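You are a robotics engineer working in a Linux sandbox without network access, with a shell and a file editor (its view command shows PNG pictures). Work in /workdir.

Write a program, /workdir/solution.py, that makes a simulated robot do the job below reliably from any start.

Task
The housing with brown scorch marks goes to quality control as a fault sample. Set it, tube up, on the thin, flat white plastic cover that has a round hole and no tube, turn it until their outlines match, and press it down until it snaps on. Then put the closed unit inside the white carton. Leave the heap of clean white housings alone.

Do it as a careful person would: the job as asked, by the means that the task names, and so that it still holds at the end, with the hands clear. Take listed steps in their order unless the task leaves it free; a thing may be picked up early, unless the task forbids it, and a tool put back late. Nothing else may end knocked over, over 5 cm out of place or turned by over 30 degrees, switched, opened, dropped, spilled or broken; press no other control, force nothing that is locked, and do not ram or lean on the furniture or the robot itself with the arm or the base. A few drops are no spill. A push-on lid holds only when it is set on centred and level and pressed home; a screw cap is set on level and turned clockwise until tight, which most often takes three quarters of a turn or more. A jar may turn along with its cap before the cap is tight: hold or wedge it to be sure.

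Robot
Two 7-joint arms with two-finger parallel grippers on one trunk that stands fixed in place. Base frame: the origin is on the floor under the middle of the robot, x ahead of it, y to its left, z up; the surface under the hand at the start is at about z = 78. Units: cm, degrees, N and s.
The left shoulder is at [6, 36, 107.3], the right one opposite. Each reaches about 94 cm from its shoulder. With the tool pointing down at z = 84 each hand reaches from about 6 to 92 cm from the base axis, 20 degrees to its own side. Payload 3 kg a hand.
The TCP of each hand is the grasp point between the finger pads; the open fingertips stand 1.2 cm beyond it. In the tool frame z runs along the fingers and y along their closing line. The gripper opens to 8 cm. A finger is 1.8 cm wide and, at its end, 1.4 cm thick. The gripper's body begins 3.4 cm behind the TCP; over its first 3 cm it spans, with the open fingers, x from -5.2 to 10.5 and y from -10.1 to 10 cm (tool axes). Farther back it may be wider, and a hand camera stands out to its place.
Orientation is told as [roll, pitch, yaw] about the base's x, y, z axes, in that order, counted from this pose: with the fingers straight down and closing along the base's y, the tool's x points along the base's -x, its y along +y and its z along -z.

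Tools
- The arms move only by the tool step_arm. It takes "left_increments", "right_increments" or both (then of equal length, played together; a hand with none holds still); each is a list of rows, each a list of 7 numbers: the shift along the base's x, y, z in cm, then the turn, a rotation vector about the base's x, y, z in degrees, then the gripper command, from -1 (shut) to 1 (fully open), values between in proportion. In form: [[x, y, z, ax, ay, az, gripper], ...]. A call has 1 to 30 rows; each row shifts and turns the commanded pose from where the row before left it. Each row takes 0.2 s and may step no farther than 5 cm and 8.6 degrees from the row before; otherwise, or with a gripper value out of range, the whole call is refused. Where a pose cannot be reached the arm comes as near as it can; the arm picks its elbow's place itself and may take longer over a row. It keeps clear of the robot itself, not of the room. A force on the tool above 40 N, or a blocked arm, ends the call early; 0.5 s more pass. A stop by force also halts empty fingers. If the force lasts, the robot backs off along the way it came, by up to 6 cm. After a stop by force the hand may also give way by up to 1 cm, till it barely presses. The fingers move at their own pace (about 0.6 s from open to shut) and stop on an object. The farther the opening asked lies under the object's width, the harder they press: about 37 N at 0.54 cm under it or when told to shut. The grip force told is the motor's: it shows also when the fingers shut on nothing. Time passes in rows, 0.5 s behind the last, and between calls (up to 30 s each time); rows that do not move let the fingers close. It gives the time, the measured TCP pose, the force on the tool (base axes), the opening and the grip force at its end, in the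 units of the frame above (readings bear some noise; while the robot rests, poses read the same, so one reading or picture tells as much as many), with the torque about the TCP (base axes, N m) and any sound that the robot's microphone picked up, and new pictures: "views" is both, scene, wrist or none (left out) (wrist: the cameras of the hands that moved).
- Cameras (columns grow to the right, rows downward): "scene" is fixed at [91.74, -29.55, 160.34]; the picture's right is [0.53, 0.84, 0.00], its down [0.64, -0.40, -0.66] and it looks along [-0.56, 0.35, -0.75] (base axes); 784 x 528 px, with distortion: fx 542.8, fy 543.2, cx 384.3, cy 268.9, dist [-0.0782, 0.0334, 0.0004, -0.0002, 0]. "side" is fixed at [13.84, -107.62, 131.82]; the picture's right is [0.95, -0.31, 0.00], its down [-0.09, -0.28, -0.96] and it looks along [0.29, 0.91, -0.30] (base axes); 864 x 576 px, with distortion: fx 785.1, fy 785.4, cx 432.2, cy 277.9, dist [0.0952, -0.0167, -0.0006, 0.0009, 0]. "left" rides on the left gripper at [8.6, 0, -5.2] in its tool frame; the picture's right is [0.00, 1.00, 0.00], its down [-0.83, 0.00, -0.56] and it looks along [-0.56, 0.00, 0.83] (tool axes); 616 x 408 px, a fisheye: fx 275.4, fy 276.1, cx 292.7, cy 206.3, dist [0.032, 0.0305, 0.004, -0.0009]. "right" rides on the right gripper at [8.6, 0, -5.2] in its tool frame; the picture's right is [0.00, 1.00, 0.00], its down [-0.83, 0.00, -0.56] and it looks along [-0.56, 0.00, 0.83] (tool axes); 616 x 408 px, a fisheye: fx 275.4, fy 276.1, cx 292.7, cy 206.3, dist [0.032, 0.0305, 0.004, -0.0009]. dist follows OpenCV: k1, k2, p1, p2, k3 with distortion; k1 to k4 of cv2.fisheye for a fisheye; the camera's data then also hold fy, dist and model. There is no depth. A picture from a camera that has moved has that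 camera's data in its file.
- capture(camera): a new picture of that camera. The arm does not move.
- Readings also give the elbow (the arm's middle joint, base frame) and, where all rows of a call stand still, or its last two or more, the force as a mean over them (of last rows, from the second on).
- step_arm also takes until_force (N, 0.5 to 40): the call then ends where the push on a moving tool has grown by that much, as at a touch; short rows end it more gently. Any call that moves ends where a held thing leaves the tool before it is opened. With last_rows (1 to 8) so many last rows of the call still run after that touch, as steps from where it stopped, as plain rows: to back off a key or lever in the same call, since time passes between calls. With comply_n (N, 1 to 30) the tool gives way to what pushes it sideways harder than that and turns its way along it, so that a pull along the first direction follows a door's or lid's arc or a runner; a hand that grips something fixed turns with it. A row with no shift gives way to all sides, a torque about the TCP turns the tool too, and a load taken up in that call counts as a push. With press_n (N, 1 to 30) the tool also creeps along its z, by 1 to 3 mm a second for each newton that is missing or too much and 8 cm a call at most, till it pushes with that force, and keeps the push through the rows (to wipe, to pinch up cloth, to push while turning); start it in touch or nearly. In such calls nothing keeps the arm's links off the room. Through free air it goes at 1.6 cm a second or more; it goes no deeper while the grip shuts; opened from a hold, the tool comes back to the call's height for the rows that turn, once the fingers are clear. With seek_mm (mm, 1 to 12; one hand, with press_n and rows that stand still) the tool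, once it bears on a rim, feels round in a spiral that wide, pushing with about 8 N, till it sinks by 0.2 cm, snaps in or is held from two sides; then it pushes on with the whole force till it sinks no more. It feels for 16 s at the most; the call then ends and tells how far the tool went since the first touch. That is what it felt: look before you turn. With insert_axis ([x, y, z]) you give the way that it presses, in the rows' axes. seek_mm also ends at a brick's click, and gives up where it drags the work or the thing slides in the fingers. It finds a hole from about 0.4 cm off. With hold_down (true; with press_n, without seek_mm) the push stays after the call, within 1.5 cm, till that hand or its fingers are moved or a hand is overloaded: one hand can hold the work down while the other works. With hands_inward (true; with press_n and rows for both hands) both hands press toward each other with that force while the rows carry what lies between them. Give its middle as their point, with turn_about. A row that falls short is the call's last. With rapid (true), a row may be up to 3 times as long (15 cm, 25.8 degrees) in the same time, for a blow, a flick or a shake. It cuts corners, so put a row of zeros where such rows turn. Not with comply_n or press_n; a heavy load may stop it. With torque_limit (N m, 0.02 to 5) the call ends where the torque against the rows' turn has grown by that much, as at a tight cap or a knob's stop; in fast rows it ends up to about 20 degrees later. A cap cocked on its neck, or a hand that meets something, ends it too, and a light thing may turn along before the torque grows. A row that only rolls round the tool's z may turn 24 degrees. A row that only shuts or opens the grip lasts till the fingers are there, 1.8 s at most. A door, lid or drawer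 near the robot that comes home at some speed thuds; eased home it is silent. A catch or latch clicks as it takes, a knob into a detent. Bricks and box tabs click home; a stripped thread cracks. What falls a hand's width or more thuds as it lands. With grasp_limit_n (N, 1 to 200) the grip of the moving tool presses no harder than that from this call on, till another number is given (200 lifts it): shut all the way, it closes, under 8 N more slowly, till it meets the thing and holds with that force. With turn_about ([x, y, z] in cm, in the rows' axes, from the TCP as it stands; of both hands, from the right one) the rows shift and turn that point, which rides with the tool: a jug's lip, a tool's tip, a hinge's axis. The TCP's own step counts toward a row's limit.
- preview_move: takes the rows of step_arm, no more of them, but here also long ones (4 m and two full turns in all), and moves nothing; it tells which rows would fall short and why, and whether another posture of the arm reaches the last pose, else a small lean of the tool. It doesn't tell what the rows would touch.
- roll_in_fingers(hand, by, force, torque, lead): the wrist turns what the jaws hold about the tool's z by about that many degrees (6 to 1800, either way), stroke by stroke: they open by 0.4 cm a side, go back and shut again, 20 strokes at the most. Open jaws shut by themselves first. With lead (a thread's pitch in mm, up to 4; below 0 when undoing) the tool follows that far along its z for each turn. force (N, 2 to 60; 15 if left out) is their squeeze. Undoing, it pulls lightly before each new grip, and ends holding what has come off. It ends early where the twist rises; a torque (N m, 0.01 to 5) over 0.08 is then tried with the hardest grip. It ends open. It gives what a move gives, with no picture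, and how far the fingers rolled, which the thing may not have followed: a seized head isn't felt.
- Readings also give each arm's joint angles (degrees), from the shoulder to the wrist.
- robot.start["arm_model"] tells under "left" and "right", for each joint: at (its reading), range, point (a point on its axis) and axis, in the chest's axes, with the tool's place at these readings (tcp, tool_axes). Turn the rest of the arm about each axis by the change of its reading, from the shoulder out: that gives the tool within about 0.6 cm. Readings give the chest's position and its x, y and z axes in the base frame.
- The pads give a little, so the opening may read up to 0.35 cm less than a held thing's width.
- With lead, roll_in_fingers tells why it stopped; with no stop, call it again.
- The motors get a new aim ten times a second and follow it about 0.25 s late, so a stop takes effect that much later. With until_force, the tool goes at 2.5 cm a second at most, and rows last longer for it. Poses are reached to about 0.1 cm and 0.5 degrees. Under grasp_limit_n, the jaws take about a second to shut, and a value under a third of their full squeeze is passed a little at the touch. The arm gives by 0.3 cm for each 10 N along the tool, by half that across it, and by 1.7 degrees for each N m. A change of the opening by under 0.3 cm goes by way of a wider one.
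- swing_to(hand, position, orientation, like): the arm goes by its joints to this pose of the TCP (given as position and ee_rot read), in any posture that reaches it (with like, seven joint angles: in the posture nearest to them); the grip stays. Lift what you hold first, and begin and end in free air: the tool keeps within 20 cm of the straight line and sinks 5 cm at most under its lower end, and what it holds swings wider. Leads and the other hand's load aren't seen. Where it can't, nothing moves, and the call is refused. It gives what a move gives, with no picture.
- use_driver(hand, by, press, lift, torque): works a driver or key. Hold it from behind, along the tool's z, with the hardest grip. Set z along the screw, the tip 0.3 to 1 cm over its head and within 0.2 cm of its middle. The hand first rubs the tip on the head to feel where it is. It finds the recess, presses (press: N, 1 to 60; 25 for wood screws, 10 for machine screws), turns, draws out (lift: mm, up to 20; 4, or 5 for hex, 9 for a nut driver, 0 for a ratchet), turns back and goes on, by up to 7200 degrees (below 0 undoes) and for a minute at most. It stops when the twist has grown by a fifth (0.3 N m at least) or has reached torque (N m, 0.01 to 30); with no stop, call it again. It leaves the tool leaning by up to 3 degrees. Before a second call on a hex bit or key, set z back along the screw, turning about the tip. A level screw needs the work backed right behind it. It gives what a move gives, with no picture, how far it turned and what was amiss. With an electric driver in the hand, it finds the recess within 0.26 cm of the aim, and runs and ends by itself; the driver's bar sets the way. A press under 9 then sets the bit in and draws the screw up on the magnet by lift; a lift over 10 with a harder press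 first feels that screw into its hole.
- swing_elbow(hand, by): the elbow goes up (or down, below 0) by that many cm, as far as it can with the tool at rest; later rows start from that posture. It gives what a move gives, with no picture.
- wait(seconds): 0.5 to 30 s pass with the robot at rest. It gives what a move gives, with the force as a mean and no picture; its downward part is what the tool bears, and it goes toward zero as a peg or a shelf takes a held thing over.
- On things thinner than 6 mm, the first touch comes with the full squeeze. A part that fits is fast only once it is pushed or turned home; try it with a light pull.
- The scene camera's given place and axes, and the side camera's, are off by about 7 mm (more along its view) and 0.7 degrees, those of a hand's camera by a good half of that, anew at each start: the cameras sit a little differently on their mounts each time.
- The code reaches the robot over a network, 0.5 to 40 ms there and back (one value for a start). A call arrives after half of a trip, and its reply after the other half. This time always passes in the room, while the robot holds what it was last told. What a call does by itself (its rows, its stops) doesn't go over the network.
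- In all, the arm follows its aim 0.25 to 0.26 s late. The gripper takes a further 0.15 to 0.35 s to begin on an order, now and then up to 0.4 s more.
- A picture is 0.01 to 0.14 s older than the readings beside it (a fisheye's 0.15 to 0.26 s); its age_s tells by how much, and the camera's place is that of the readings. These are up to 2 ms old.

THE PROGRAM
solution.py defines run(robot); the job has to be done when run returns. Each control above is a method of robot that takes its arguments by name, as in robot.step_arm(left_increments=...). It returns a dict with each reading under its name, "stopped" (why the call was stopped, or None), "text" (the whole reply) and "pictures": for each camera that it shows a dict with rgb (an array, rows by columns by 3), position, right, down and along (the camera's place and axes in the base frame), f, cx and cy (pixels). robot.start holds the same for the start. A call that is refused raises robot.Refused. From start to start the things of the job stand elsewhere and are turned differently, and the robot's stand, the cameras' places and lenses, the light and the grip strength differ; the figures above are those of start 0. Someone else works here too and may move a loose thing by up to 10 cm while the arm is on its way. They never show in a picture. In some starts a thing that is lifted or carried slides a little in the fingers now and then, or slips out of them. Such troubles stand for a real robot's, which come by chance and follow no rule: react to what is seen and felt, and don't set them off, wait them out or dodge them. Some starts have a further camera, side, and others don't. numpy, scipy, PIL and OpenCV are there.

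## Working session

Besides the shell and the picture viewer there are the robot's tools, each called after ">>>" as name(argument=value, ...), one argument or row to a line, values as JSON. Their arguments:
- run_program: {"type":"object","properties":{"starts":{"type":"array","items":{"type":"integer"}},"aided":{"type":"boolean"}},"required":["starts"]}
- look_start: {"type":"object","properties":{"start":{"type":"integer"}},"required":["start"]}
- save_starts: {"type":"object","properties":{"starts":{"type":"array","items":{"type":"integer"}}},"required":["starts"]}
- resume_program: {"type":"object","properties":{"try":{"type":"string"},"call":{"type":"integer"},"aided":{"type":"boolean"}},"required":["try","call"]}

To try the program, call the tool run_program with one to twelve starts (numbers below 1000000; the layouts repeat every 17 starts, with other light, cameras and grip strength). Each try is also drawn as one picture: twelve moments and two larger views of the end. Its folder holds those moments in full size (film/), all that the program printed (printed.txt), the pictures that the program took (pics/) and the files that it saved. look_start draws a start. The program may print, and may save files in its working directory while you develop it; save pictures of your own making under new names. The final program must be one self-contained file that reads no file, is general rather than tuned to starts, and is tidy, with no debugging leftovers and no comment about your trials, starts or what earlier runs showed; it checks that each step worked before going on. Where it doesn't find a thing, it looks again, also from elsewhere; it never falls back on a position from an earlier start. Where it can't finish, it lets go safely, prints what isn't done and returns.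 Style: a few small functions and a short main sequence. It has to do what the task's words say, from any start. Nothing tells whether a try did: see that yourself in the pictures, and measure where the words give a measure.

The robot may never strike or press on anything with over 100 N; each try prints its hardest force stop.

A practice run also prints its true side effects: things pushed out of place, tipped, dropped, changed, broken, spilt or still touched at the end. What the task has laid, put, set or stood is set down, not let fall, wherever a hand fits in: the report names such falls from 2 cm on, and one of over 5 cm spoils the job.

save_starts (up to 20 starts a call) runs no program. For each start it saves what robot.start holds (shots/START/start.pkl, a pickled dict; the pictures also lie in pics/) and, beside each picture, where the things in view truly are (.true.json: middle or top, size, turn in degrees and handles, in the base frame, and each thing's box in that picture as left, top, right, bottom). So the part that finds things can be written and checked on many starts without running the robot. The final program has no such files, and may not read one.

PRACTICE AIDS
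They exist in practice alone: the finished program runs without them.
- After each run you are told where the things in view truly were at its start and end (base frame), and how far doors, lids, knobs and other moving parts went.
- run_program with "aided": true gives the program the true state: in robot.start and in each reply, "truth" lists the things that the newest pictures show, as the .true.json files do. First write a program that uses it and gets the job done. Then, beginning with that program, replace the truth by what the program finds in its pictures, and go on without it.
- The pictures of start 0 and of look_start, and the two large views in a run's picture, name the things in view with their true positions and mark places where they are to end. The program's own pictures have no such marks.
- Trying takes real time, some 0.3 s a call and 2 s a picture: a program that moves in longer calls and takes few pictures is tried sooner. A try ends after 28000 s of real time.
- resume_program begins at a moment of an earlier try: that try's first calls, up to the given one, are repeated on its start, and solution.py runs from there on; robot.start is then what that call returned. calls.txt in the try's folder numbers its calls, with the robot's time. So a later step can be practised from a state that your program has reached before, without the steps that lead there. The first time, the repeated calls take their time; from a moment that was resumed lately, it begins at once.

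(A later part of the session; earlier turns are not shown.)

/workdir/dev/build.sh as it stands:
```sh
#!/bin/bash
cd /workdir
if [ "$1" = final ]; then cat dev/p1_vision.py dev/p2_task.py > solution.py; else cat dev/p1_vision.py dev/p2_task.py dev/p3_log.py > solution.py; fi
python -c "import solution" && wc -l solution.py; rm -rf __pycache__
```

```bash
cd /workdir && cat dev/p2_task.py && cat dev/p3_log.py && cat dev/sum.sh && cat dev/show.py && cat dev/t2.py && cat dev/t4.py
```

```text
# ---------------------------------------------------------------- hands

DOWN = np.diag([-1.0, 1.0, -1.0, 1.0])
OPEN, AJAR, SHUT = 1.0, 0.25, -1.0
LOW, HOVER, CARRY = TABLE + 8, TABLE + 16, TABLE + 21


class Trouble(Exception):
    """A step has not worked, so the table has to be looked at anew."""


def level(tool, z):
    """The tool pose moved straight up or down to this height."""
    return up(z - tool[2, 3]) @ tool


def upright(x, y, z, yaw):
    return frame((x, y, z), (0, 0, yaw)) @ DOWN


class Hand:
    """One arm: its readings, the error of its camera's mount and the pose of what it holds."""

    def __init__(self, robot, side):
        self.robot, self.side, self.sign = robot, side, 1 if side == "left" else -1
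        self.shoulder = np.array([6, 36 * self.sign, 107.3])
        self.grip, self.grasp, self.held = OPEN, None, None
        self.mount, self.calibrated = np.zeros(6), False
        self.read(robot.start)

    def read(self, reply):
        turn = Rotation.from_euler("xyz", reply[self.side + "_ee_rot"], degrees=True).as_rotvec(degrees=True)
        self.pose = frame(reply[self.side + "_position"], turn) @ DOWN
        self.gap = reply[self.side + "_finger_gap"]
        if self.held is not None and abs(self.gap - 2 * TUBE_RADIUS) > 0.5:
            self.held = None
            raise Trouble("the tube is not between the fingers")
        return reply

    def easy_yaw(self, tool):
        """The tool's yaw that puts the wrist into the middle of its range at this place."""
        x, y, _ = tool[:3, 3] - self.shoulder
        return np.degrees(np.arctan2(y, x)) - 45 * self.sign

    def twist(self, tool):
        return (heading(tool @ DOWN) - self.easy_yaw(tool) + 180) % 360 - 180

    def spare_reach(self, tool):
        x, y, z = place(inv(tool), self.shoulder)
        return 70.2 - np.hypot(np.hypot(x, y) - 8.8, z + 20.7)

    def step(self, rows, **options):
        rows = [[*map(float, row), self.grip] for row in rows]
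        return self.read(self.robot.step_arm(**{self.side + "_increments": rows}, **options))

    def path(self, start, goal, pace):
        """Poses on the straight way between two tool poses, turning the way that the wrist allows."""
        spin = self.twist(goal) + self.easy_yaw(goal) - self.twist(start) - self.easy_yaw(start)
        lean = rotvec(frame(turn=(0, 0, -spin)) @ goal @ inv(start))
        count = int(max(apart(goal, start) / pace, np.hypot(spin, np.linalg.norm(lean)) / 7.5)) + 1
        return [frame(start[:3, 3] + t * (goal - start)[:3, 3], (0, 0, t * spin)) @ frame(turn=t * lean)
                @ frame(-start[:3, 3]) @ start for t in np.linspace(0, 1, count + 1)]

    def move(self, goal, pace=3.5, **options):
        """Go straight to a tool pose, or as near as the arm reaches; give the last reply."""
        goal = frame(unit(self.shoulder - goal[:3, 3]) * max(0, -self.spare_reach(goal))) @ goal
        poses = self.path(self.pose, goal, pace)
        rows = [(*(b - a)[:3, 3], *rotvec(b @ inv(a))) for a, b in zip(poses, poses[1:])]
        for first in range(0, len(rows), 30):
            reply = self.step(rows[first:first + 30], **options)
            if reply["stopped"]:
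                break
        if not options and apart(goal, self.pose) > 1.5:
            raise Trouble(f"the {self.side} hand did not get through ({reply['stopped']})")
        return reply

    def settle(self, goal):
        """Go to a pose and work off what is left of the error."""
        for _ in range(4):
            self.move(goal, 1.5)
            self.read(self.robot.wait(seconds=0.5))
            if apart(goal, self.pose) < 0.06 and np.linalg.norm(rotvec(inv(goal) @ self.pose)) < 0.5:
                break
        if apart(goal, self.pose) > 0.4:
            raise Trouble(f"the {self.side} hand does not get to its aim")

    def travel(self, goal, height):
        """Rise to this height at least, cross over and come down to the pose."""
        if self.pose[2, 3] < height - 0.5:
            self.move(level(self.pose, height))
        self.move(level(goal, max(height, goal[2, 3])))
        if goal[2, 3] < height - 0.5:
            self.move(goal)

    def set_grip(self, grip):
        self.grip = grip
        self.step([np.zeros(6)] * 3)

    def look(self):
        self.read(self.robot.wait(seconds=0.5))
        return View(self.robot.capture(camera=self.side)["pictures"][self.side], self)

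    def park(self):
        self.travel(upright(42, 50 * self.sign, TABLE + 36, 0), CARRY)


# ---------------------------------------------------------------- the workbench

# Points on the underside of the gripper's body, with its camera, and round the wrist (tool frame).
PALM = [(3, -10.2), (3, -3), (10.8, -3), (10.8, 3), (3, 3), (3, 10.2), (-3, 10.2),
        (-3, 3), (-5.3, 3), (-5.3, -3), (-3, -3), (-3, -10.2), (3, -10.2)]
HAND_POINTS = np.vstack([at_height(along(PALM, 1.0)[0], z) for z in (-3.4, -10)])
LOOKOUTS = [(60, 22, 46), (54, 42, 40), (62, 6, 40), (48, 24, 36), (70, 32, 36)]


def wall_distance(carton, points):
    """How far each point is from the carton's walls."""
    points = place(inv(carton), points)
    distances = []
    for a, b, height in CARTON_WALLS:
        wall, offset = np.subtract(b, a), points[..., :2] - a
        across = offset - np.clip(offset @ wall / (wall @ wall), 0, 1)[..., None] * wall
        distances.append(np.hypot(np.linalg.norm(across, axis=-1), np.maximum(points[..., 2] - height, 0)))
    return np.min(distances, axis=0)


class Bench:
    """Both hands, and what they have seen of the table."""

    def __init__(self, robot):
        self.hands = [Hand(robot, "right"), Hand(robot, "left")]
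        self.carton, self.bare, self.closed = None, None, False

    def other(self, hand):
        return self.hands[hand is self.hands[0]]

    def nearest(self, pose):
        return min(self.hands, key=lambda hand: np.linalg.norm(pose[:3, 3] - hand.shoulder))

    def holder(self):
        return next((hand for hand in self.hands if hand.held is not None), None)

    def survey(self, *shapes):
        """Look down from above with the empty hands, from one lookout after another, till all is found."""
        found, views = dict.fromkeys((CARTON, *shapes)), []
        for x, y, height in LOOKOUTS:
            for hand in self.hands:
                if hand.held is None and any(pose is None for pose in found.values()):
                    self.make_way(hand)
                    hand.travel(frame((x, y * hand.sign, TABLE + height), (0, 22, 0)) @ DOWN, CARRY)
                    hand.set_grip(OPEN)
                    views.append(hand.look())
                    found = {shape: locate(shape, views[-1], self.carton if shape is CARTON else None)
                             if pose is None else pose for shape, pose in found.items()}
        if any(pose is None for pose in found.values()):
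            raise Trouble("not everything is to be seen")
        self.carton, self.bare = found[CARTON], bare_table(views)
        return [found[shape] for shape in shapes]

    def make_way(self, hand):
        """Park the other hand unless it holds something or is out of the way already."""
        other = self.other(hand)
        if other.held is None and other.pose[1, 3] * other.sign < 45:
            other.park()

    def strain(self, hand, tool):
        """How awkward a tool pose is. From 1 on it is out of reach or too near the carton."""
        points = place(tool, HAND_POINTS)
        spare = (hand.spare_reach(tool), (135 - abs(hand.twist(tool))) / 12, 4 * (points[:, 2].min() - TABLE - 1.5),
                 1.5 * (wall_distance(self.carton, points).min() - 0.7))
        return np.exp(-np.array(spare) / 2).sum()

    def clutter(self, tool):
        """The share of the hand that would be over anything but bare table."""
        cells = (place(tool, HAND_POINTS)[:, :2] - GRID[0, 0]) / CELL
        return 1 - sample(self.bare.astype(float), cells[:, ::-1]).mean()

    def free_spot(self, hand):
        """A bare place clear of the carton that both hands reach, near this hand."""
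        points = np.dstack([GRID, np.full(GRID.shape[:2], TABLE)])
        spare = [CELL * ndimage.distance_transform_edt(self.bare) - 6, (wall_distance(self.carton, points) - 11) / 2]
        spare += [73 - np.linalg.norm(GRID - each.shoulder[:2], axis=-1) for each in self.hands]
        score = np.minimum(np.min(spare, axis=0), 3) - 0.03 * np.linalg.norm(GRID - hand.pose[:2, 3], axis=-1)
        return GRID[np.unravel_index(score.argmax(), score.shape)]


# ---------------------------------------------------------------- picking and placing

# The tool in the part's frame: on the tube, at any turn about it, and leaning if the reach calls for it.
GRASPS = [frame((0, 0, 2.9 + abs(lean) / 200), (0, 0, yaw)) @ frame(turn=(0, lean, 0)) @ DOWN
          for yaw in range(0, 360, 5) for lean in (0, -10, 10, -20, 20, -32, 32)]


def best_grasp(bench, hand, *poses):
    """The easiest grasp for a part that has to be in all these poses, and its worst strain."""
    grasp = min(GRASPS, key=lambda grasp: 5 * grasp[2, 2] + sum(
        bench.strain(hand, pose @ grasp) + 0.3 * bench.clutter(pose @ grasp) for pose in poses))
    return grasp, max(bench.strain(hand, pose @ grasp) for pose in poses)


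def see(hand, shape, last):
    """Look for a thing that was at this pose; give the view and where the thing is now."""
    view = hand.look()
    pose = locate(shape, view, last, hand.held)
    if pose is None:
        raise Trouble("a thing is no longer where it was seen")
    return view, pose


def calibrate(hand, shape, pose):
    """Work out how the camera sits on the hand, from three views of one thing."""
    views, seen, above = [], [], upright(*pose[:2, 3], HOVER, 0)
    for yaw in (-55, 0, 55):
        hand.travel(upright(*pose[:2, 3], HOVER, hand.easy_yaw(above) + yaw), HOVER)
        view, pose = see(hand, shape, pose)
        views.append(view)
        seen.append(pose)
    if lies_normally(shape, pose):
        pose = fit(shape, views, stand(*pose[:2, 3], heading(pose)) @ shape.rest, ON_TABLE, seen=seen)
    else:
        pose = fit(shape, views, pose, LOOSE, seen=seen)
    hand.calibrated = min(view.agreement(shape, pose) for view in views) > 0.5
    if not hand.calibrated:
        hand.mount = np.zeros(6)
        raise Trouble("the views of the thing do not agree")
    return pose


def pick(bench, hand, shape, pose, *goals):
    """Grip the part by its tube, so that the hand can also bring it to the goals."""
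    bench.make_way(hand)
    if not hand.calibrated:
        pose = calibrate(hand, shape, pose)
    grasp, strain = best_grasp(bench, hand, pose, *goals)
    if strain > 1.8:
        raise Trouble("the part is out of reach")
    hand.grip = AJAR
    hand.travel(level(pose @ grasp, HOVER), HOVER)
    for height in (4, 0):
        _, seen = see(hand, shape, pose)
        if apart(seen, pose) > 1.5 or abs(heading(inv(pose) @ seen)) > 10:
            raise Trouble("the part has been moved")
        pose = seen
        hand.move(pose @ up(height) @ grasp, 1.5, until_force=8)
        if apart(hand.pose, pose @ up(height) @ grasp) > 0.5:
            raise Trouble("the fingers met something on the way down")
    hand.grasp = grasp
    grip(hand, pose)


def grip(hand, pose):
    """Shut the open fingers on the tube of the part at this pose."""
    hand.settle(pose @ hand.grasp)
    hand.set_grip(SHUT)
    hand.held = inv(hand.pose) @ pose
    hand.set_grip(SHUT)


def measure_hold(hand, shape, view):
    """Bring the pose of the part in the fingers up to date; it may have slid or swung in them."""
    best = 0.45
    for swing in (0, -8, 8):
        for slide in (0, 0.4, 0.8, 1.2, 1.6):
            seed = view.tool @ frame((0, 0, slide), (0, swing, 0)) @ inv(hand.grasp)
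            pose = fit(shape, [view], seed, IN_FINGERS)
            if view.agreement(shape, pose) > best:
                best, hand.held = view.agreement(shape, pose), inv(view.tool) @ pose
            if best > 0.68:
                return
    if best == 0.45:
        raise Trouble("the part sits askew in the fingers")


def set_down(hand, pose):
    """Lower the held part to this pose till it touches, let go and rise."""
    tool = pose @ inv(hand.held)
    hand.move(up(2.5) @ tool, 2.5)
    hand.move(up(-1) @ tool, 0.2, until_force=4)
    hand.held = None
    hand.set_grip(AJAR)
    hand.move(hand.pose @ up(-2.5), 1.5)
    hand.move(level(hand.pose, HOVER))


def set_aside(bench, hand):
    """Put the held part on a free spot that both hands reach."""
    bench.bare |= bare_table([hand.look()])
    x, y = bench.free_spot(hand)
    poses = [stand(x, y, yaw) @ (UNIT if bench.closed else HOUSING).rest for yaw in range(0, 360, 10)]
    pose = min(poses, key=lambda pose: bench.strain(hand, pose @ inv(hand.held))
               + abs(heading(pose @ inv(hand.pose @ hand.held))) / 1000)
    carry(bench, hand, up(3) @ pose @ inv(hand.held))
    set_down(hand, pose)


def carry(bench, hand, goal):
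    """Bring the held part to a tool pose: low over the table, and high only near the carton."""
    points = np.vstack([HAND_POINTS, place(hand.held, at_height(arc(0, 0, 6), -2))])
    way = hand.path(level(hand.pose, LOW), level(goal, LOW), 1.5)
    room = np.array([wall_distance(bench.carton, place(tool, points)).min() for tool in way])
    if room.min() > 1.2:
        hand.travel(goal, LOW)
        return
    near = np.argmax(room < 5)
    if near > 1:
        hand.travel(way[near - 1], LOW)
    hand.travel(goal, CARRY)


def take(bench, hand, shape, pose, *goals):
    """Get the part into this hand. If it lies awkwardly for that, it is first moved to a free spot."""
    if best_grasp(bench, hand, pose, *goals)[1] > 1.2:
        helper = min(bench.hands, key=lambda each: best_grasp(bench, each, pose)[1])
        pick(bench, helper, shape, pose)
        set_aside(bench, helper)
        pose, = bench.survey(shape)
    pick(bench, hand, shape, pose, *goals)


# ---------------------------------------------------------------- the job

def line_up(hand, cover):
    """From above the cover, come down in stages till the outlines match just over it."""
    for height in (3.2, 0.8):
        view = hand.look()
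        measure_hold(hand, HOUSING, view)
        seen = locate(COVER, view, cover, hand.held)
        if seen is None or apart(seen, cover) > 1.5 or abs(heading(inv(cover) @ seen)) > 10:
            raise Trouble("the cover has been moved")
        cover = seen
        hand.settle(cover @ up(height) @ inv(hand.held))
    return cover


def press(bench, hand, cover, force):
    """Press the housing home and lift it; give the cover's pose if it has not come along."""
    bench.closed = "snap" in hand.move(cover @ up(-1) @ inv(hand.held), 0.15, until_force=force)["text"]
    if bench.closed and apart(hand.pose, cover @ hand.grasp) > 0.4:
        hand.held = None
        hand.set_grip(AJAR)
        grip(hand, cover)
    hand.move(cover @ up(1.5) @ inv(hand.held), 0.5)
    hand.move(cover @ up(5.5) @ inv(hand.held), 2.5)
    left_behind = locate(COVER, hand.look(), cover, hand.held)
    if left_behind is None and not bench.closed:
        raise Trouble("the cover is gone, but no snap was heard")
    bench.closed = left_behind is None
    return left_behind


def close_unit(bench):
    housing, cover = bench.survey(HOUSING, COVER)
    hand = bench.nearest(cover)
    take(bench, hand, HOUSING, housing, cover)
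    carry(bench, hand, cover @ up(5.5) @ inv(hand.held))
    for force in (12, 15, 18, 20):
        cover = press(bench, hand, line_up(hand, cover), force)
        if bench.closed:
            return
    hand.calibrated = False
    raise Trouble("the housing does not snap on")


def place_in_carton(bench, hand):
    """The pose for the held unit in the carton that leaves the hand most room, and its strain."""
    poses = [bench.carton @ frame((x, y, 0.2), (0, 0, yaw)) @ ON_LEGS
             for x in (-2.5, -1.25, 0) for y in (-2, 0, 2) for yaw in range(0, 360, 6)]
    strains = [bench.strain(hand, pose @ inv(hand.held)) + 0.02 * apart(pose, bench.carton) for pose in poses]
    return poses[np.argmin(strains)], min(strains)


def pack_unit(bench):
    hand = bench.holder()
    if hand is not None:
        bench.survey()
        if place_in_carton(bench, hand)[1] > 1:
            set_aside(bench, hand)
    if bench.holder() is None:
        pose, = bench.survey(UNIT)
        hand = bench.nearest(bench.carton)
        take(bench, hand, UNIT, pose)
    bench.make_way(hand)
    for _ in range(3):
        pose, strain = place_in_carton(bench, hand)
        if strain > 1.3:
            break
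        carry(bench, hand, level(pose @ inv(hand.held), CARRY))
        planned, (_, bench.carton) = bench.carton, see(hand, CARTON, bench.carton)
        if apart(planned, bench.carton) < 1.5 and abs(heading(inv(planned) @ bench.carton)) < 5:
            pose, _ = place_in_carton(bench, hand)
            hand.move(level(pose @ inv(hand.held), CARRY))
            set_down(hand, pose)
            if not looks_right(UNIT, hand.look(), pose):
                raise Trouble("the unit is not where it was set down")
            return
    raise Trouble("the carton is out of reach")


def recover(bench):
    """Put down what is held and get both hands open and off the table."""
    for hand in bench.hands:
        try:
            if hand.held is not None:
                set_aside(bench, hand)
        except Trouble as trouble:
            print(f"While putting down: {trouble}.")
        if hand.held is None:
            hand.set_grip(OPEN)
            if hand.pose[2, 3] < CARRY:
                hand.move(level(hand.pose, CARRY), until_force=30)


def run(robot):
    bench = Bench(robot)
    for _ in range(16):
        try:
            if not bench.closed:
                close_unit(bench)
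            pack_unit(bench)
            print("Done: the closed unit lies in the carton.")
            return
        except (Trouble, robot.Refused) as trouble:
            print(f"Setback: {trouble}.")
        finally:
            recover(bench)
    print("Not done: the unit is " + ("closed, but" if bench.closed else "not closed and") + " not in the carton.")


# ================================================================ development logging
import pickle as _pk, time as _time
_LOG, _T = [], {}
_NAMES = {id(COVER): "cover", id(HOUSING): "housing", id(UNIT): "unit", id(CARTON): "carton"}
def _d(P): return "None" if P is None else f"({P[0,3]:.2f},{P[1,3]:.2f},{P[2,3]:.2f}) y{heading(P):.1f} l{np.degrees(np.arccos(min(1,abs(P[2,2])))):.1f}"
_print = print
def _p(*a):
    with open('log.txt', 'a') as f: _print(f"[{_T.get('t',0):.0f}]", *a, file=f)
def print(*a): _p('##', *a); _print(*a)
_read = Hand.read
def _read2(self, reply):
    _T['t'] = reply['time_s']
    extra = [l for l in reply['text'].split('\n') if l.startswith('heard')] if reply is not self.robot.start else []
    if reply['stopped'] or extra: _p('  ', self.side, extra, str(reply['stopped']).replace('the force on the tool changed by as much as was asked','TOUCH').split('; the commanded')[0][:160], reply[self.side+'_position'], reply[self.side+'_wrist_force'], reply[self.side+'_finger_gap'])
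    return _read(self, reply)
Hand.read = _read2
_vinit = View.__init__
def _vinit2(self, picture, hand):
    _vinit(self, picture, hand); self.n = len(_LOG)
    _LOG.append(dict(pic=picture, pose=(hand.pose[:3,3].copy(), hand.pose[:3,:3].copy()), gap=hand.gap, side=hand.side, mount=hand.mount.copy(), held=hand.held, fits=[], t=_T.get('t')))
View.__init__ = _vinit2
_locate = locate
def locate(shape, view, last=None, held=None):
    P = _locate(shape, view, last, held)
    _LOG[view.n]['fits'].append((_NAMES[id(shape)], P, last))
    _p(f'v{view.n}', view.hand.side[0], _NAMES[id(shape)], _d(P), '' if P is None else f'{view.agreement(shape,P,held):.2f}')
    return P
_mh = measure_hold
def measure_hold(hand, shape, view):
    old = hand.held
    try: _mh(hand, shape, view)
    finally:
        D = inv(old) @ hand.held
        _LOG[view.n]['fits'].append((_NAMES[id(shape)], view.tool @ hand.held, None)); _LOG[view.n]['held'] = hand.held
        _p(f'v{view.n} hold', np.round(D[:3,3],2), np.round(rotvec(D),1), f'{view.agreement(shape, view.tool @ hand.held):.2f}')
def _wrap(name, show=lambda a, r: ''):
    f = globals()[name]
    def g(*a, **k):
        r = f(*a, **k); _p(name, show(a, r)); return r
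    globals()[name] = g
_wrap('calibrate', lambda a, r: f'{np.round(a[0].mount,2)} {_d(r)}')
_wrap('best_grasp', lambda a, r: f'{a[1].side} strain {r[1]:.2f} lean {np.degrees(np.arccos(-r[0][2,2])):.0f} twist {[round(a[1].twist(p@r[0])) for p in a[2:]]} reach {[round(a[1].spare_reach(p@r[0])) for p in a[2:]]}')
_wrap('place_in_carton', lambda a, r: f'{a[1].side} strain {r[1]:.2f} {_d(inv(a[0].carton)@r[0])} wall {wall_distance(a[0].carton, place(r[0]@inv(a[1].held), HAND_POINTS)).min():.1f}')
_wrap('pick', lambda a, r: f'gap {a[1].gap}')
_wrap('set_down', lambda a, r: _d(a[1]))
_wrap('line_up', lambda a, r: (lambda D: f'{np.round(D[:3,3],2)} {np.round(rotvec(D),1)}')(inv(r) @ a[0].pose @ a[0].held))
_run = run
def run(robot):
    t0 = _time.process_time()
    try: _run(robot)
    finally:
        _pk.dump(_LOG, open('log.pkl', 'wb')); _p('cpu', round(_time.process_time() - t0))
#!/bin/bash
# one line per try: slides, setbacks, lowest agreements
for d in $(ls -d /workdir/runs/$1_start* | sort -V); do python - $d <<'P'
import sys,re
d=sys.argv[1]; L=open(d+'/log.txt').read().split('\n'); out=[]; low={}
for l in L:
    m=re.search(r'v(\d+) hold \[\s*(\S+)\s+(\S+)\s+(\S+?)\s*\] \[(.*)\] (\S+)',l)
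    if m:
        low['hold']=min(low.get('hold',1),float(m[6]))
        if max(abs(float(m[i])) for i in (2,3,4))>.2: out.append(f'slide@v{m[1]} {m[2]},{m[3]},{m[4]} [{" ".join(m[5].split())}]')
    m=re.search(r'v(\d+) (\w) (\w+) (.*) (0\.\d\d)$',l)
    if m: low[m[3]]=min(low.get(m[3],1),float(m[5]))
    m=re.search(r'v(\d+) (\w) (\w+) None',l)
    if m and not (m[3]=='cover' and 'snap' in prev): out.append(f'no-{m[3]}@v{m[1]}')
    if '##' in l and 'Done' not in l: out.append(l.replace('## ',''))
    if 'thud' in l: out.append('THUD')
    if 'line_up' in l: out.append('press')
    if 'snap' in l: out.append('snap')
    if 'pick gap' in l: out.append('pick')
    if 'set_down' in l: out.append('down')
    if 'pick gap' in l or 'line_up' in l or 'snap' in l or re.search(r' v\d',l): prev=l
print(d.split('_')[-1],' '.join(out)[:600],'|',' '.join(f'{k[:3]}{v:.2f}' for k,v in low.items()))
P
done
"""show.py RUN v1 v2 ... : draw logged views with their fits;  prefix f = full picture"""
import sys; sys.path.insert(0,'/workdir/dev')
from off import *
SH={'cover':COVER,'housing':HOUSING,'unit':UNIT,'carton':CARTON}
def load(run):
    import glob
    return pickle.load(open(glob.glob(f'/workdir/runs/{run}*/log.pkl')[0] if '_' not in run else f'/workdir/runs/{run}/log.pkl','rb'))
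def view_of(e):
    h=FakeHand(); h.mount=e['mount']; h.calibrated=bool(np.any(e['mount'])); return mkview(e,h,e['gap'])
if __name__=='__main__':
    L=load(sys.argv[1]); t=[]
    for a in sys.argv[2:]:
        e=L[int(a.lstrip('f'))]; v=view_of(e)
        if a[0]=='f': im=np.zeros((420,616,3),np.uint8); im[:408]=e['pic']['rgb'][:,:,::-1]
        else:
            items=[(SH[n],p if p is not None else l) for n,p,l in e['fits'] if p is not None or l is not None]
            im=np.zeros((420,616,3),np.uint8); im[:,:420]=draw(v,items,held=e['held'])
        cv2.putText(im,a,(5,20),0,.7,(0,255,255),2); t.append(im)
    sheet(t,'/tmp/a.png',2)
from off import *
import p1_vision as V, json, glob
tiles=[]
def report(s,tag,v,tr):
    for nm,sh in (('scorched housing',HOUSING),('plastic cover',COVER),('white carton',CARTON)):
        if nm not in tr: continue
        c=np.array(tr[nm]['centre']); lp=likely_places(sh,v); t0=time.time()
        n=len(lp); rank=[i for i,p in enumerate(lp) if np.hypot(*(p-c[:2]))<(9 if sh is CARTON else 3.5)]
        p=locate(sh,v); vis=v.shows(c[None])[0]
        if p is None: res='none' if vis else '-'
        else:
            e=np.hypot(*(p[:2,3]-c[:2])); dy=(heading(p)-tr[nm]['yaw']+180)%360-180
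            res=f'{v.agreement(sh,p):.2f}'+('' if e<2.3 and abs(dy)<5 else f' WRONG {e:.1f} {dy:.0f}')
        print(f' | {nm[-7:]} r{rank}/{n} {res}',end='')
    print()
for s in range(9):
    S={x['tag']:x for x in pickle.load(open(f'runs/007_start{s}/shots.pkl','rb'))}
    tr={}
    for x in S.values(): tr.update({t['name']:t for t in x['r']['truth']})
    R,L=FakeHand(),FakeHand(); vr,vl=mkview(S['survey_right'],R),mkview(S['survey_left'],L)
    for tag,v in (('R',vr),('L',vl)):
        print(s,tag,end=''); report(s,tag,v,tr)
    tiles.append(np.dstack([bare_table([vr,vl]),bare_table([vr]),bare_table([vl])]).astype(np.uint8)*255)
sheet([cv2.resize(t,None,fx=1.5,fy=1.5) for t in tiles],'/tmp/a.png',3)
import sys,re; sys.path.insert(0,'/workdir/dev')
from show import *
t=[]
for r in ('011_start10','011_start12','011_start13','011_start15','011_start17','011_start18','010_start5','010_start6','010_start7','010_start8','010_start9','011_start21'):
    e=load(r)[-1]; v=view_of(e)
    m=re.findall(r'set_down \((\S+),(\S+),(\S+)\) y(\S+)',open(f'runs/{r}/log.txt').read())[-1]; x,y,z,yaw=map(float,m)
    seed=up(.15)@stand(x,y,yaw)@ON_LEGS
    p=max([fit(UNIT,[v],frame((a,b,0))@seed,ON_TABLE) for a in (-.4,0,.4) for b in (-.4,0,.4)],key=lambda p:v.agreement(UNIT,p))
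    lp=likely_places(UNIT,v); sw=sweep(UNIT,v,p[:2,3]+(1.13,-.8),[ON_LEGS])
    print(r,f'ag {v.agreement(UNIT,p):.2f} spots',[round(float(np.hypot(*(q-p[:2,3]))),1) for q in lp],[(round(float(apart(q,p)),1),round(heading(inv(p)@q))) for q in sw],looks_right(UNIT,v,p))
    t.append(draw(v,[(UNIT,p)],300))
sheet(t,'/tmp/a.png',4)
```

```bash
cd /workdir && cat dev/off.py && time PYTHONPATH=dev python dev/t2.py
```

```text
import sys,pickle,time,types,importlib; sys.path.insert(0,'/workdir/dev')
import numpy as np, cv2
from p1_vision import *
class FakeHand:
    def __init__(s): s.mount=np.zeros(6); s.pose=None; s.gap=8; s.calibrated=False
def mkview(shot,hand,gap=8):
    p,R=shot['pose']; M=np.eye(4); M[:3,:3]=R; M[:3,3]=p; hand.pose=M; hand.gap=gap
    return View(shot['pic'],hand)
def draw(view,items,size=420,pad=15,held=None):
    ms=[view.match(sh,po,3,held if sh is COVER or sh is CARTON else None) for sh,po in items]
    px=np.vstack([m[1]-m[4][:,None]*m[2] for m in ms]); 
    if len(px)==0: return np.zeros((size,size,3),np.uint8)
    lo,hi=px.min(0)-pad,px.max(0)+pad; k=size/(hi-lo).max(); c=(lo+hi)/2
    M=np.array([[k,0,size/2-k*c[0]],[0,k,size/2-k*c[1]]])
    im=cv2.warpAffine((255*(view.lens['rgb'][:,:,::-1]/255.)**.75).astype(np.uint8),M,(size,size),flags=cv2.INTER_CUBIC)
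    for m in ms:
        for p,s,o in zip(m[1]-m[4][:,None]*m[2],m[3],m[4]):
            q=M@[*p,1]; good=s*np.exp(-(o/1.3)**2)>.4
            cv2.circle(im,(int(round(q[0])),int(round(q[1]))),1,(0,255,0) if good else (0,0,255),-1)
    return im
def sheet(tiles,fn,n=4):
    tiles=list(tiles)
    while len(tiles)%n: tiles.append(tiles[0]*0)
    cv2.imwrite(fn,np.vstack([np.hstack(tiles[i:i+n]) for i in range(0,len(tiles),n)]))
def desc(P): return f"{np.round(P[:3,3],2)} yaw {heading(P):.1f} lean {np.degrees(np.arccos(min(1,P[2,2]))):.1f}"Traceback (most recent call last):
  File "/workdir/dev/t2.py", line 1, in <module>
    from off import *
  File "/workdir/dev/off.py", line 2, in <module>
    import numpy as np, cv2
ModuleNotFoundError: No module named 'cv2'

real	0m0.166s
user	0m0.240s
sys	0m0.031s
```

View /workdir/start0/pics/000_scene.png

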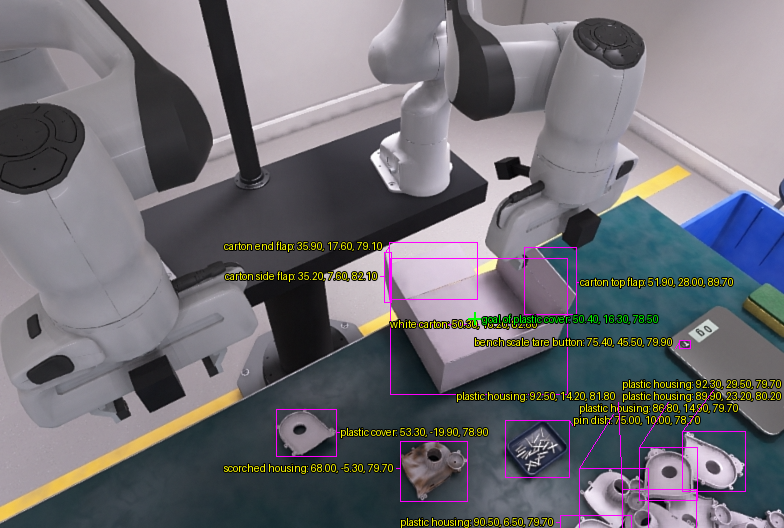

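```bash
cd /workdir && time python dev/t2.py
```

```text
0 R | housing r[0]/3 0.65 | c cover r[0]/3 0.83 |  carton r[0]/2 0.64
0 L | housing r[2]/3 0.60 | c cover r[]/3 none |  carton r[0]/2 0.68
1 R | housing r[2]/3 0.58 | c cover r[0]/3 0.81 |  carton r[]/3 -
1 L | housing r[0]/3 0.57 | c cover r[]/3 none |  carton r[0]/2 0.76
2 R | housing r[0]/3 0.62 | c cover r[0]/2 0.83 |  carton r[0]/3 0.72
2 L | housing r[0]/3 0.61 | c cover r[]/3 none |  carton r[0]/2 0.78
3 R | housing r[2]/3 0.61 | c cover r[0]/3 0.80 |  carton r[0]/2 0.86
3 L | housing r[0]/3 0.57 | c cover r[]/3 none |  carton r[0]/1 0.81
4 R | housing r[0]/3 0.61 | c cover r[0]/2 0.79 |  carton r[0]/2 0.65
4 L | housing r[0]/2 0.57 | c cover r[]/3 none |  carton r[0]/2 0.74
5 R | housing r[0]/3 0.56 | c cover r[0]/3 0.73 |  carton r[0]/3 0.67
5 L | housing r[0]/3 0.61 | c cover r[]/3 none |  carton r[0]/2 0.77
6 R | housing r[0]/3 0.55 | c cover r[0]/3 0.76 |  carton r[]/3 -
6 L | housing r[0]/3 0.54 | c cover r[]/3 none |  carton r[0]/2 0.71
7 R | housing r[0]/3 0.67 | c cover r[0]/3 0.75 |  carton r[0]/3 0.75
7 L | housing r[0]/3 0.60 | c cover r[]/3 none |  carton r[0]/2 0.72
8 R | housing r[0]/3 0.65 | c cover r[0]/3 0.81 |  carton r[0]/3 0.70
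8 L | housing r[0]/3 0.56 | c cover r[]/3 none |  carton r[0]/2 0.73
real	2m13.666s
user	2m9.278s
sys	0m4.303s
```

```bash
cd /workdir && dev/build.sh
```

```text
903 solution.py
```

>>> run_program(
  starts=[11,14,16],
)

```text
start 11: the program ran to its end; ended at 1048 s after 213 calls; force stops 0; side effects: none; picture: runs/014_start11/film.png
truly, at the start (base frame, cm): plastic cover middle [72.1, -21.3, 78.9], turned -112.0 degrees; white carton middle [71.2, 21.2, 82.6], turned -176.0 degrees; carton top flap middle [72.3, 9.4, 89.7], turned to -6.0 degrees (shut 90.0, open -6.0)
truly, at the end (base frame, cm): plastic cover middle [72.1, -21.3, 78.9], turned -112.0 degrees; white carton middle [71.2, 21.2, 82.6], turned -176.0 degrees; carton top flap middle [72.3, 9.4, 89.7], turned to -6.0 degrees (shut 90.0, open -6.0); scorched housing middle [83.0, -0.3, 79.7], turned -90.0 degrees; steel pin middle [88.4, 12.8, 78.6], turned 7.0 degrees; steel pin middle [89.3, 12.3, 78.6], turned 179.0 degrees; steel pin middle [88.8, 12.9, 78.6], turned 2.0 degrees; steel pin middle [89.8, 12.8, 78.6], turned 10.0 degrees; steel pin middle [91.5, 12.1, 78.8], turned 38.0 degrees; steel pin middle [90.1, 13.2, 78.6], turned -160.0 degrees; steel pin middle [91.5, 12.5, 78.6], turned 137.0 degrees; steel pin middle [90.3, 13.9, 78.9], turned -6.0 degrees; steel pin middle [88.6, 14.7, 78.6], turned 87.0 degrees; steel pin middle [91.6, 13.2, 78.6], turned 130.0 degrees; steel pin middle [91.7, 13.9, 78.8], turned 41.0 degrees; steel pin middle [88.3, 15.6, 78.6], turned -131.0 degrees
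truly, parts that move: carton top flap turns from 90 (shut) to -6 (open) degrees: -6 at the start, -6 to -6 on the way, -6 at the end
Setback: the part is out of reach.
Setback: the part is out of reach.
Setback: the part has been moved.
Setback: the part has been moved.
Setback: the part has been moved.
Setback: the part is out of reach.
Setback: the part is out of reach.
Setback: the part is out of reach.
Setback: the part is out of reach.
Setback: the part is out of reach.
Setback: the part has been moved.
Setback: the part has been moved.
Setback: the part has been moved.
Setback: the part has been moved.
Setback: the part is out of reach.
Setback: the part has been moved.
Not done: the unit is not closed and not in the carton.

start 14: the program ran to its end; ended at 187 s after 112 calls; force stops 0; side effects: none; picture: runs/014_start14/film.png
truly, at the start (base frame, cm): plastic cover middle [64.7, -39.5, 78.9], turned -31.0 degrees; white carton middle [47.5, 38.7, 82.6], turned -30.0 degrees; scorched housing middle [63.0, -5.3, 79.7], turned -90.0 degrees; carton top flap middle [53.2, 49.1, 89.7], turned to -6.0 degrees (shut 90.0, open -6.0); pin dish middle [70.0, 10.0, 78.7], turned -90.0 degrees; carton side flap middle [30.3, 36.0, 82.1], turned to 14.0 degrees (shut 90.0, open 14.0)
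truly, at the end (base frame, cm): plastic cover middle [48.7, 38.7, 79.1], turned 12.0 degrees; white carton middle [47.5, 38.7, 82.6], turned -30.0 degrees; carton top flap middle [53.2, 49.1, 89.7], turned to -6.0 degrees (shut 90.0, open -6.0); scorched housing middle [47.6, 38.8, 81.6], turned 12.0 degrees; carton side flap middle [30.3, 36.0, 82.1], turned to 14.0 degrees (shut 90.0, open 14.0); carton end flap middle [34.6, 45.1, 79.1], turned to 10.9 degrees (shut 90.0, open 12.0); bench scale tare button middle [70.4, 45.5, 79.9], slid to -0.0 (shut 0.0, open 0.2); bench scale middle [79.0, 51.0, 78.9], turned -90.0 degrees; pin dish middle [70.0, 10.0, 78.7], turned -90.0 degrees; sponge middle [75.0, 67.5, 79.6]; plastic housing middle [84.9, 23.2, 80.2], turned -56.0 degrees
truly, parts that move: carton top flap turns from 90 (shut) to -6 (open) degrees: -6 at the start, -6 to -6 on the way, -6 at the end; carton side flap turns from 90 (shut) to 14 (open) degrees: 14 at the start, 14 to 14 on the way, 14 at the end; carton end flap turns from 90 (shut) to 12 (open) degrees: 11 at the start, 10.9 to 11 on the way, 10.9 at the end; bench scale tare button slides from 0 (shut) to 2 (open) mm: -0 at the start, -0 to -0 on the way, -0 at the end; press ram slides from -1 (shut) to 47 (open) mm: -0 at the start, -0 to -0 on the way, -0 at the end
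Done: the closed unit lies in the carton.

start 16: the program ran to its end; ended at 218 s after 127 calls; force stops 0; side effects: none; picture: runs/014_start16/film.png
truly, at the start (base frame, cm): plastic cover middle [65.2, -28.8, 78.9], turned 70.0 degrees; white carton middle [56.0, 2.6, 82.6], turned 5.0 degrees; carton top flap middle [54.7, 14.5, 89.7], turned to -6.0 degrees (shut 90.0, open -6.0); carton end flap middle [41.7, 0.5, 79.1], turned to 11.0 degrees (shut 90.0, open 12.0); carton side flap middle [43.4, -9.4, 82.1], turned to 14.0 degrees (shut 90.0, open 14.0)
truly, at the end (base frame, cm): plastic cover middle [52.4, 4.6, 79.1], turned -168.0 degrees; white carton middle [56.0, 2.6, 82.6], turned 5.0 degrees; carton top flap middle [54.7, 14.5, 89.7], turned to -6.0 degrees (shut 90.0, open -6.0); scorched housing middle [53.5, 4.4, 81.6], turned -168.0 degrees; carton end flap middle [41.7, 0.5, 79.1], turned to 10.9 degrees (shut 90.0, open 12.0); carton side flap middle [43.4, -9.4, 82.1], turned to 14.0 degrees (shut 90.0, open 14.0); steel pin middle [78.4, 2.8, 78.6], turned 7.0 degrees; steel pin middle [78.8, 3.0, 78.6], turned 2.0 degrees; steel pin middle [79.3, 2.4, 78.6], turned 179.0 degrees; steel pin middle [79.8, 2.8, 78.6], turned 10.0 degrees; steel pin middle [80.3, 3.9, 78.9], turned -6.0 degrees; steel pin middle [80.1, 3.2, 78.6], turned -160.0 degrees; pin dish middle [80.0, 5.0, 78.7], turned -90.0 degrees; steel pin middle [81.5, 2.1, 78.8], turned 38.0 degrees; steel pin middle [81.7, 3.9, 78.8], turned 41.0 degrees; plastic housing middle [91.8, 9.9, 79.7], turned -81.0 degrees
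truly, parts that move: carton top flap turns from 90 (shut) to -6 (open) degrees: -6 at the start, -6 to -6 on the way, -6 at the end; carton end flap turns from 90 (shut) to 12 (open) degrees: 11 at the start, 10.9 to 11 on the way, 10.9 at the end; carton side flap turns from 90 (shut) to 14 (open) degrees: 14 at the start, 14 to 14 on the way, 14 at the end; press ram slides from -1 (shut) to 47 (open) mm: -0 at the start, -0 to -0 on the way, -0 at the end
Setback: the tube is not between the fingers.
Done: the closed unit lies in the carton.
```

```bash
cd /workdir && dev/sum.sh 014; head -70 runs/014_start11/log.txt; cat runs/014_start16/log.txt
```

```text
start11 [57] Setback: the part is out of reach. no-housing@v4 no-housing@v5 no-housing@v6 no-housing@v7 [235] Setback: the part is out of reach. [279] Setback: the part has been moved. [306] Setback: the part has been moved. [330] Setback: the part has been moved. [342] Setback: the part is out of reach. [406] Setback: the part is out of reach. [446] Setback: the part is out of reach. no-housing@v21 no-housing@v22 no-housing@v23 no-housing@v24 [604] Setback: the part is out of reach. [617] Setback: the part is out of reach. [687] Setback: the part has been moved. [736] Setback: the part has been moved | car0.72 hou0.48 cov0.81
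start14 pick press snap down pick down | car0.60 hou0.53 cov0.73 hol0.61 uni0.50
start16 pick [54] Setback: the tube is not between the fingers. pick down pick slide@v13 -0.11,-0.12,-0.7 [-2.1 2.9 1.2] press snap down | car0.68 hou0.62 cov0.83 hol0.66
[8] v0 r carton (71.39,20.72,77.91) y-175.7 l0.2 0.76
[8] v0 r housing (81.48,-1.20,80.94) y-101.3 l24.6 0.62
[8] v0 r cover (72.61,-20.63,79.50) y-112.1 l12.9 0.83
[8] best_grasp right strain 5.12 lean 32 twist [-44, -44] reach [-3, 16]
[8] best_grasp right strain 5.12 lean 32 twist [-44] reach [-3]
[8] best_grasp left strain 2.04 lean 32 twist [60] reach [1]
[46] v1 l housing (83.14,-0.44,77.57) y-90.1 l0.2 0.75
[52] v2 l housing (83.45,-0.21,77.61) y-90.3 l0.1 0.66
[57] v3 l housing (83.45,0.14,77.63) y-90.2 l0.2 0.65
[57] calibrate [-0.29  0.05 -0.47  0.18  0.02  0.13] (83.10,-0.05,77.95) y-90.3 l0.0
[57] best_grasp left strain 2.72 lean 20 twist [55] reach [0]
[57] ## Setback: the part is out of reach.
[73] v4 r carton (71.39,20.74,77.89) y-175.8 l0.2 0.74
[73] v4 r housing None 
[73] v4 r cover (72.60,-20.64,79.47) y-112.4 l12.9 0.83
[109] v5 l housing None 
[145] v6 r housing None 
[182] v7 l housing None 
[218] v8 r housing (83.06,-0.22,77.62) y-90.4 l0.1 0.62
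[218] best_grasp right strain 2.08 lean 20 twist [-20, -31] reach [-1, 12]
[218] best_grasp right strain 2.08 lean 20 twist [-20] reach [-1]
[218] best_grasp left strain 2.75 lean 20 twist [50] reach [0]
[225] v9 r housing (83.44,-0.12,77.42) y-90.0 l0.2 0.77
[230] v10 r housing (83.32,0.21,77.43) y-90.0 l0.2 0.75
[235] v11 r housing (82.97,0.41,77.34) y-89.9 l0.2 0.82
[235] calibrate [ 0.25  0.05 -0.66  0.14 -0.11 -0.13] (83.03,-0.03,77.93) y-89.9 l0.1
[235] best_grasp right strain 2.00 lean 20 twist [-20] reach [-1]
[235] ## Setback: the part is out of reach.
[248] v12 r carton (71.19,21.18,78.09) y-175.8 l0.1 0.73
[248] v12 r housing (80.80,-2.08,80.93) y7.2 l18.7 0.61
[248] v12 r cover (72.51,-20.45,79.67) y-112.0 l12.8 0.81
[248] best_grasp right strain 2.00 lean 32 twist [136, 33] reach [1, 2]
[248] best_grasp right strain 0.96 lean 32 twist [-40] reach [1]
[248] best_grasp left strain 2.72 lean 32 twist [42] reach [-1]
[248] best_grasp right strain 0.96 lean 32 twist [-40] reach [1]
[279] v13 r housing (83.01,-0.01,77.98) y-89.9 l0.0 0.80
[279] ## Setback: the part has been moved.
[292] v14 r carton (71.22,21.20,78.10) y-175.8 l0.1 0.74
[292] v14 r housing (82.90,-1.10,78.00) y-2.1 l0.0 0.48
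[292] v14 r cover (72.56,-20.46,79.66) y-112.1 l12.9 0.84
[292] best_grasp right strain 1.42 lean 20 twist [-17, -113] reach [0, 8]
[292] best_grasp right strain 1.33 lean 20 twist [-27] reach [0]
[292] best_grasp left strain 1.72 lean 32 twist [-101] reach [1]
[292] best_grasp right strain 1.33 lean 20 twist [-27] reach [0]
[306] v15 r housing (83.04,-0.04,77.99) y-89.9 l0.0 0.80
[306] ## Setback: the part has been moved.
[319] v16 r carton (71.21,21.21,78.10) y-175.8 l0.1 0.73
[319] v16 r housing (83.15,-1.14,78.00) y-3.3 l0.0 0.53
[319] v16 r cover (72.53,-20.45,79.66) y-111.9 l12.9 0.82
[319] best_grasp right strain 1.52 lean 20 twist [-18, -113] reach [0, 8]
[319] best_grasp right strain 1.43 lean 20 twist [-28] reach [0]
[319] best_grasp left strain 1.76 lean 32 twist [-103] reach [1]
[319] best_grasp right strain 1.43 lean 20 twist [-28] reach [0]
[330] v17 r housing (83.03,-0.03,77.97) y-89.9 l0.0 0.81
[330] ## Setback: the part has been moved.
[342] v18 r carton (71.21,21.21,78.10) y-175.7 l0.1 0.72
[342] v18 r housing (80.28,-1.84,80.80) y5.5 l29.5 0.55
[342] v18 r cover (72.57,-20.47,79.67) y-112.3 l12.8 0.83
[342] best_grasp right strain 4.69 lean 32 twist [133, 33] reach [-3, 2]
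[342] best_grasp right strain 3.81 lean 32 twist [-47] reach [-3]
[342] best_grasp left strain 7.93 lean 32 twist [46] reach [-4]
[342] best_grasp right strain 3.81 lean 32 twist [-47] reach [-3]
[342] ## Setback: the part is out of reach.
[373] v19 r carton (71.20,21.23,78.09) y-175.7 l0.1 0.74
[373] v19 r housing (80.79,-2.47,80.91) y27.2 l25.6 0.50
[373] v19 r cover (72.54,-20.46,79.67) y-112.0 l12.8 0.83
[373] best_grasp right strain 5.20 lean 32 twist [147, 23] reach [-2, 0]
[373] best_grasp right strain 3.36 lean 32 twist [-42] reach [-2]
[373] best_grasp left strain 2.55 lean 32 twist [54] reach [0]
[406] best_grasp left strain 2.55 lean 32 twist [54] reach [0]
[9] v0 r carton (56.18,2.34,78.07) y5.5 l0.1 0.69
[9] v0 r housing (73.24,-10.21,77.82) y-89.6 l0.1 0.62
[9] v0 r cover (64.85,-29.92,79.74) y69.1 l12.9 0.84
[9] best_grasp right strain 0.91 lean 10 twist [94, -93] reach [4, 26]
[17] v1 r housing (73.21,-10.14,78.11) y-90.1 l0.1 0.79
[22] v2 r housing (73.29,-9.85,78.05) y-89.9 l0.1 0.83
[27] v3 r housing (73.10,-9.70,78.13) y-90.0 l0.2 0.82
[27] calibrate [ 0.17 -0.19 -0.03  0.02  0.13  0.02] (73.00,-9.95,78.01) y-89.9 l0.0
[27] best_grasp right strain 1.02 lean 10 twist [94, -93] reach [4, 26]
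[32] v4 r housing (73.00,-9.95,78.03) y-89.7 l0.1 0.83
[38] v5 r housing (72.98,-9.98,78.00) y-89.3 l0.2 0.81
[52] pick gap 2.46
[54]    right [] stopped in row 6 (right hand): the held thing left the tool [72.98, -9.91, 97.05] [-1.0, -0.2, 1.2] 0.0
[54] ## Setback: the tube is not between the fingers.
[65] v6 r carton (56.00,2.67,78.03) y5.5 l0.1 0.68
[65] v6 r housing (72.07,-9.68,77.98) y-93.7 l0.0 0.65
[65] v6 r cover (64.66,-29.63,79.67) y68.9 l12.8 0.83
[65] best_grasp right strain 1.37 lean 10 twist [90, -93] reach [5, 26]
[65] best_grasp right strain 1.06 lean 10 twist [45] reach [8]
[65] best_grasp left strain 1.91 lean 10 twist [61] reach [2]
[65] best_grasp right strain 1.06 lean 10 twist [45] reach [8]
[77] v7 r housing (72.06,-9.65,78.00) y-93.8 l0.1 0.84
[84] v8 r housing (72.06,-9.68,78.03) y-93.5 l0.4 0.79
[94] pick gap 2.46
[104]    right [] stopped in row 16 (right hand): TOUCH [56.57, -18.0, 81.03] [-0.3, -0.1, 1.2] 2.46
[108] set_down (56.50,-18.00,78.00) y-110.0 l0.0
[115] v10 r carton (55.99,2.64,78.03) y5.5 l0.1 0.68
[115] v10 r housing (56.43,-17.87,77.97) y-110.1 l0.0 0.67
[115] best_grasp right strain 0.47 lean 0 twist [50, -117] reach [25, 24]
[124] v11 r housing (56.52,-17.87,78.03) y-110.1 l0.0 0.85
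[131] v12 r housing (56.51,-17.89,78.03) y-110.0 l0.2 0.85
[140] pick gap 2.41
[147] v13 hold [-0.11 -0.12 -0.7 ] [-2.1  2.9  1.2] 0.68
[147] v13 r cover (64.76,-29.63,79.71) y68.7 l12.8 0.86
[154] v14 hold [-0.01  0.01  0.01] [-0.1  0.1  0. ] 0.66
[154] v14 r cover (64.74,-29.63,79.71) y68.7 l12.8 0.88
[162] line_up [ 0.02 -0.03  0.8 ] [ 0.  -0.2 -0.2]
[165]    right ['heard: snap'] stopped in row 12 (right hand): TOUCH [64.08, -30.13, 83.19] [-1.5, -0.4, 1.0] 2.42
[178] v15 r cover None 
[188] v16 l carton (54.98,2.49,78.31) y5.4 l1.1 0.70
[188] place_in_carton right strain 0.40 (-2.50,2.00,1.87) y-174.0 l12.8 wall 2.3
[193] place_in_carton right strain 0.40 (-2.50,2.00,1.87) y-174.0 l12.8 wall 2.3
[200] v17 r carton (55.95,2.67,77.96) y5.4 l0.3 0.75
[200] place_in_carton right strain 0.40 (-2.50,2.00,1.87) y-174.0 l12.8 wall 2.3
[208]    right [] stopped in row 10 (right hand): TOUCH [53.89, 4.23, 83.86] [-0.1, -0.2, 0.3] 2.41
[211] set_down (53.27,4.44,79.82) y-168.7 l12.7
[212] ## Done: the closed unit lies in the carton.
[218] cpu 48
```

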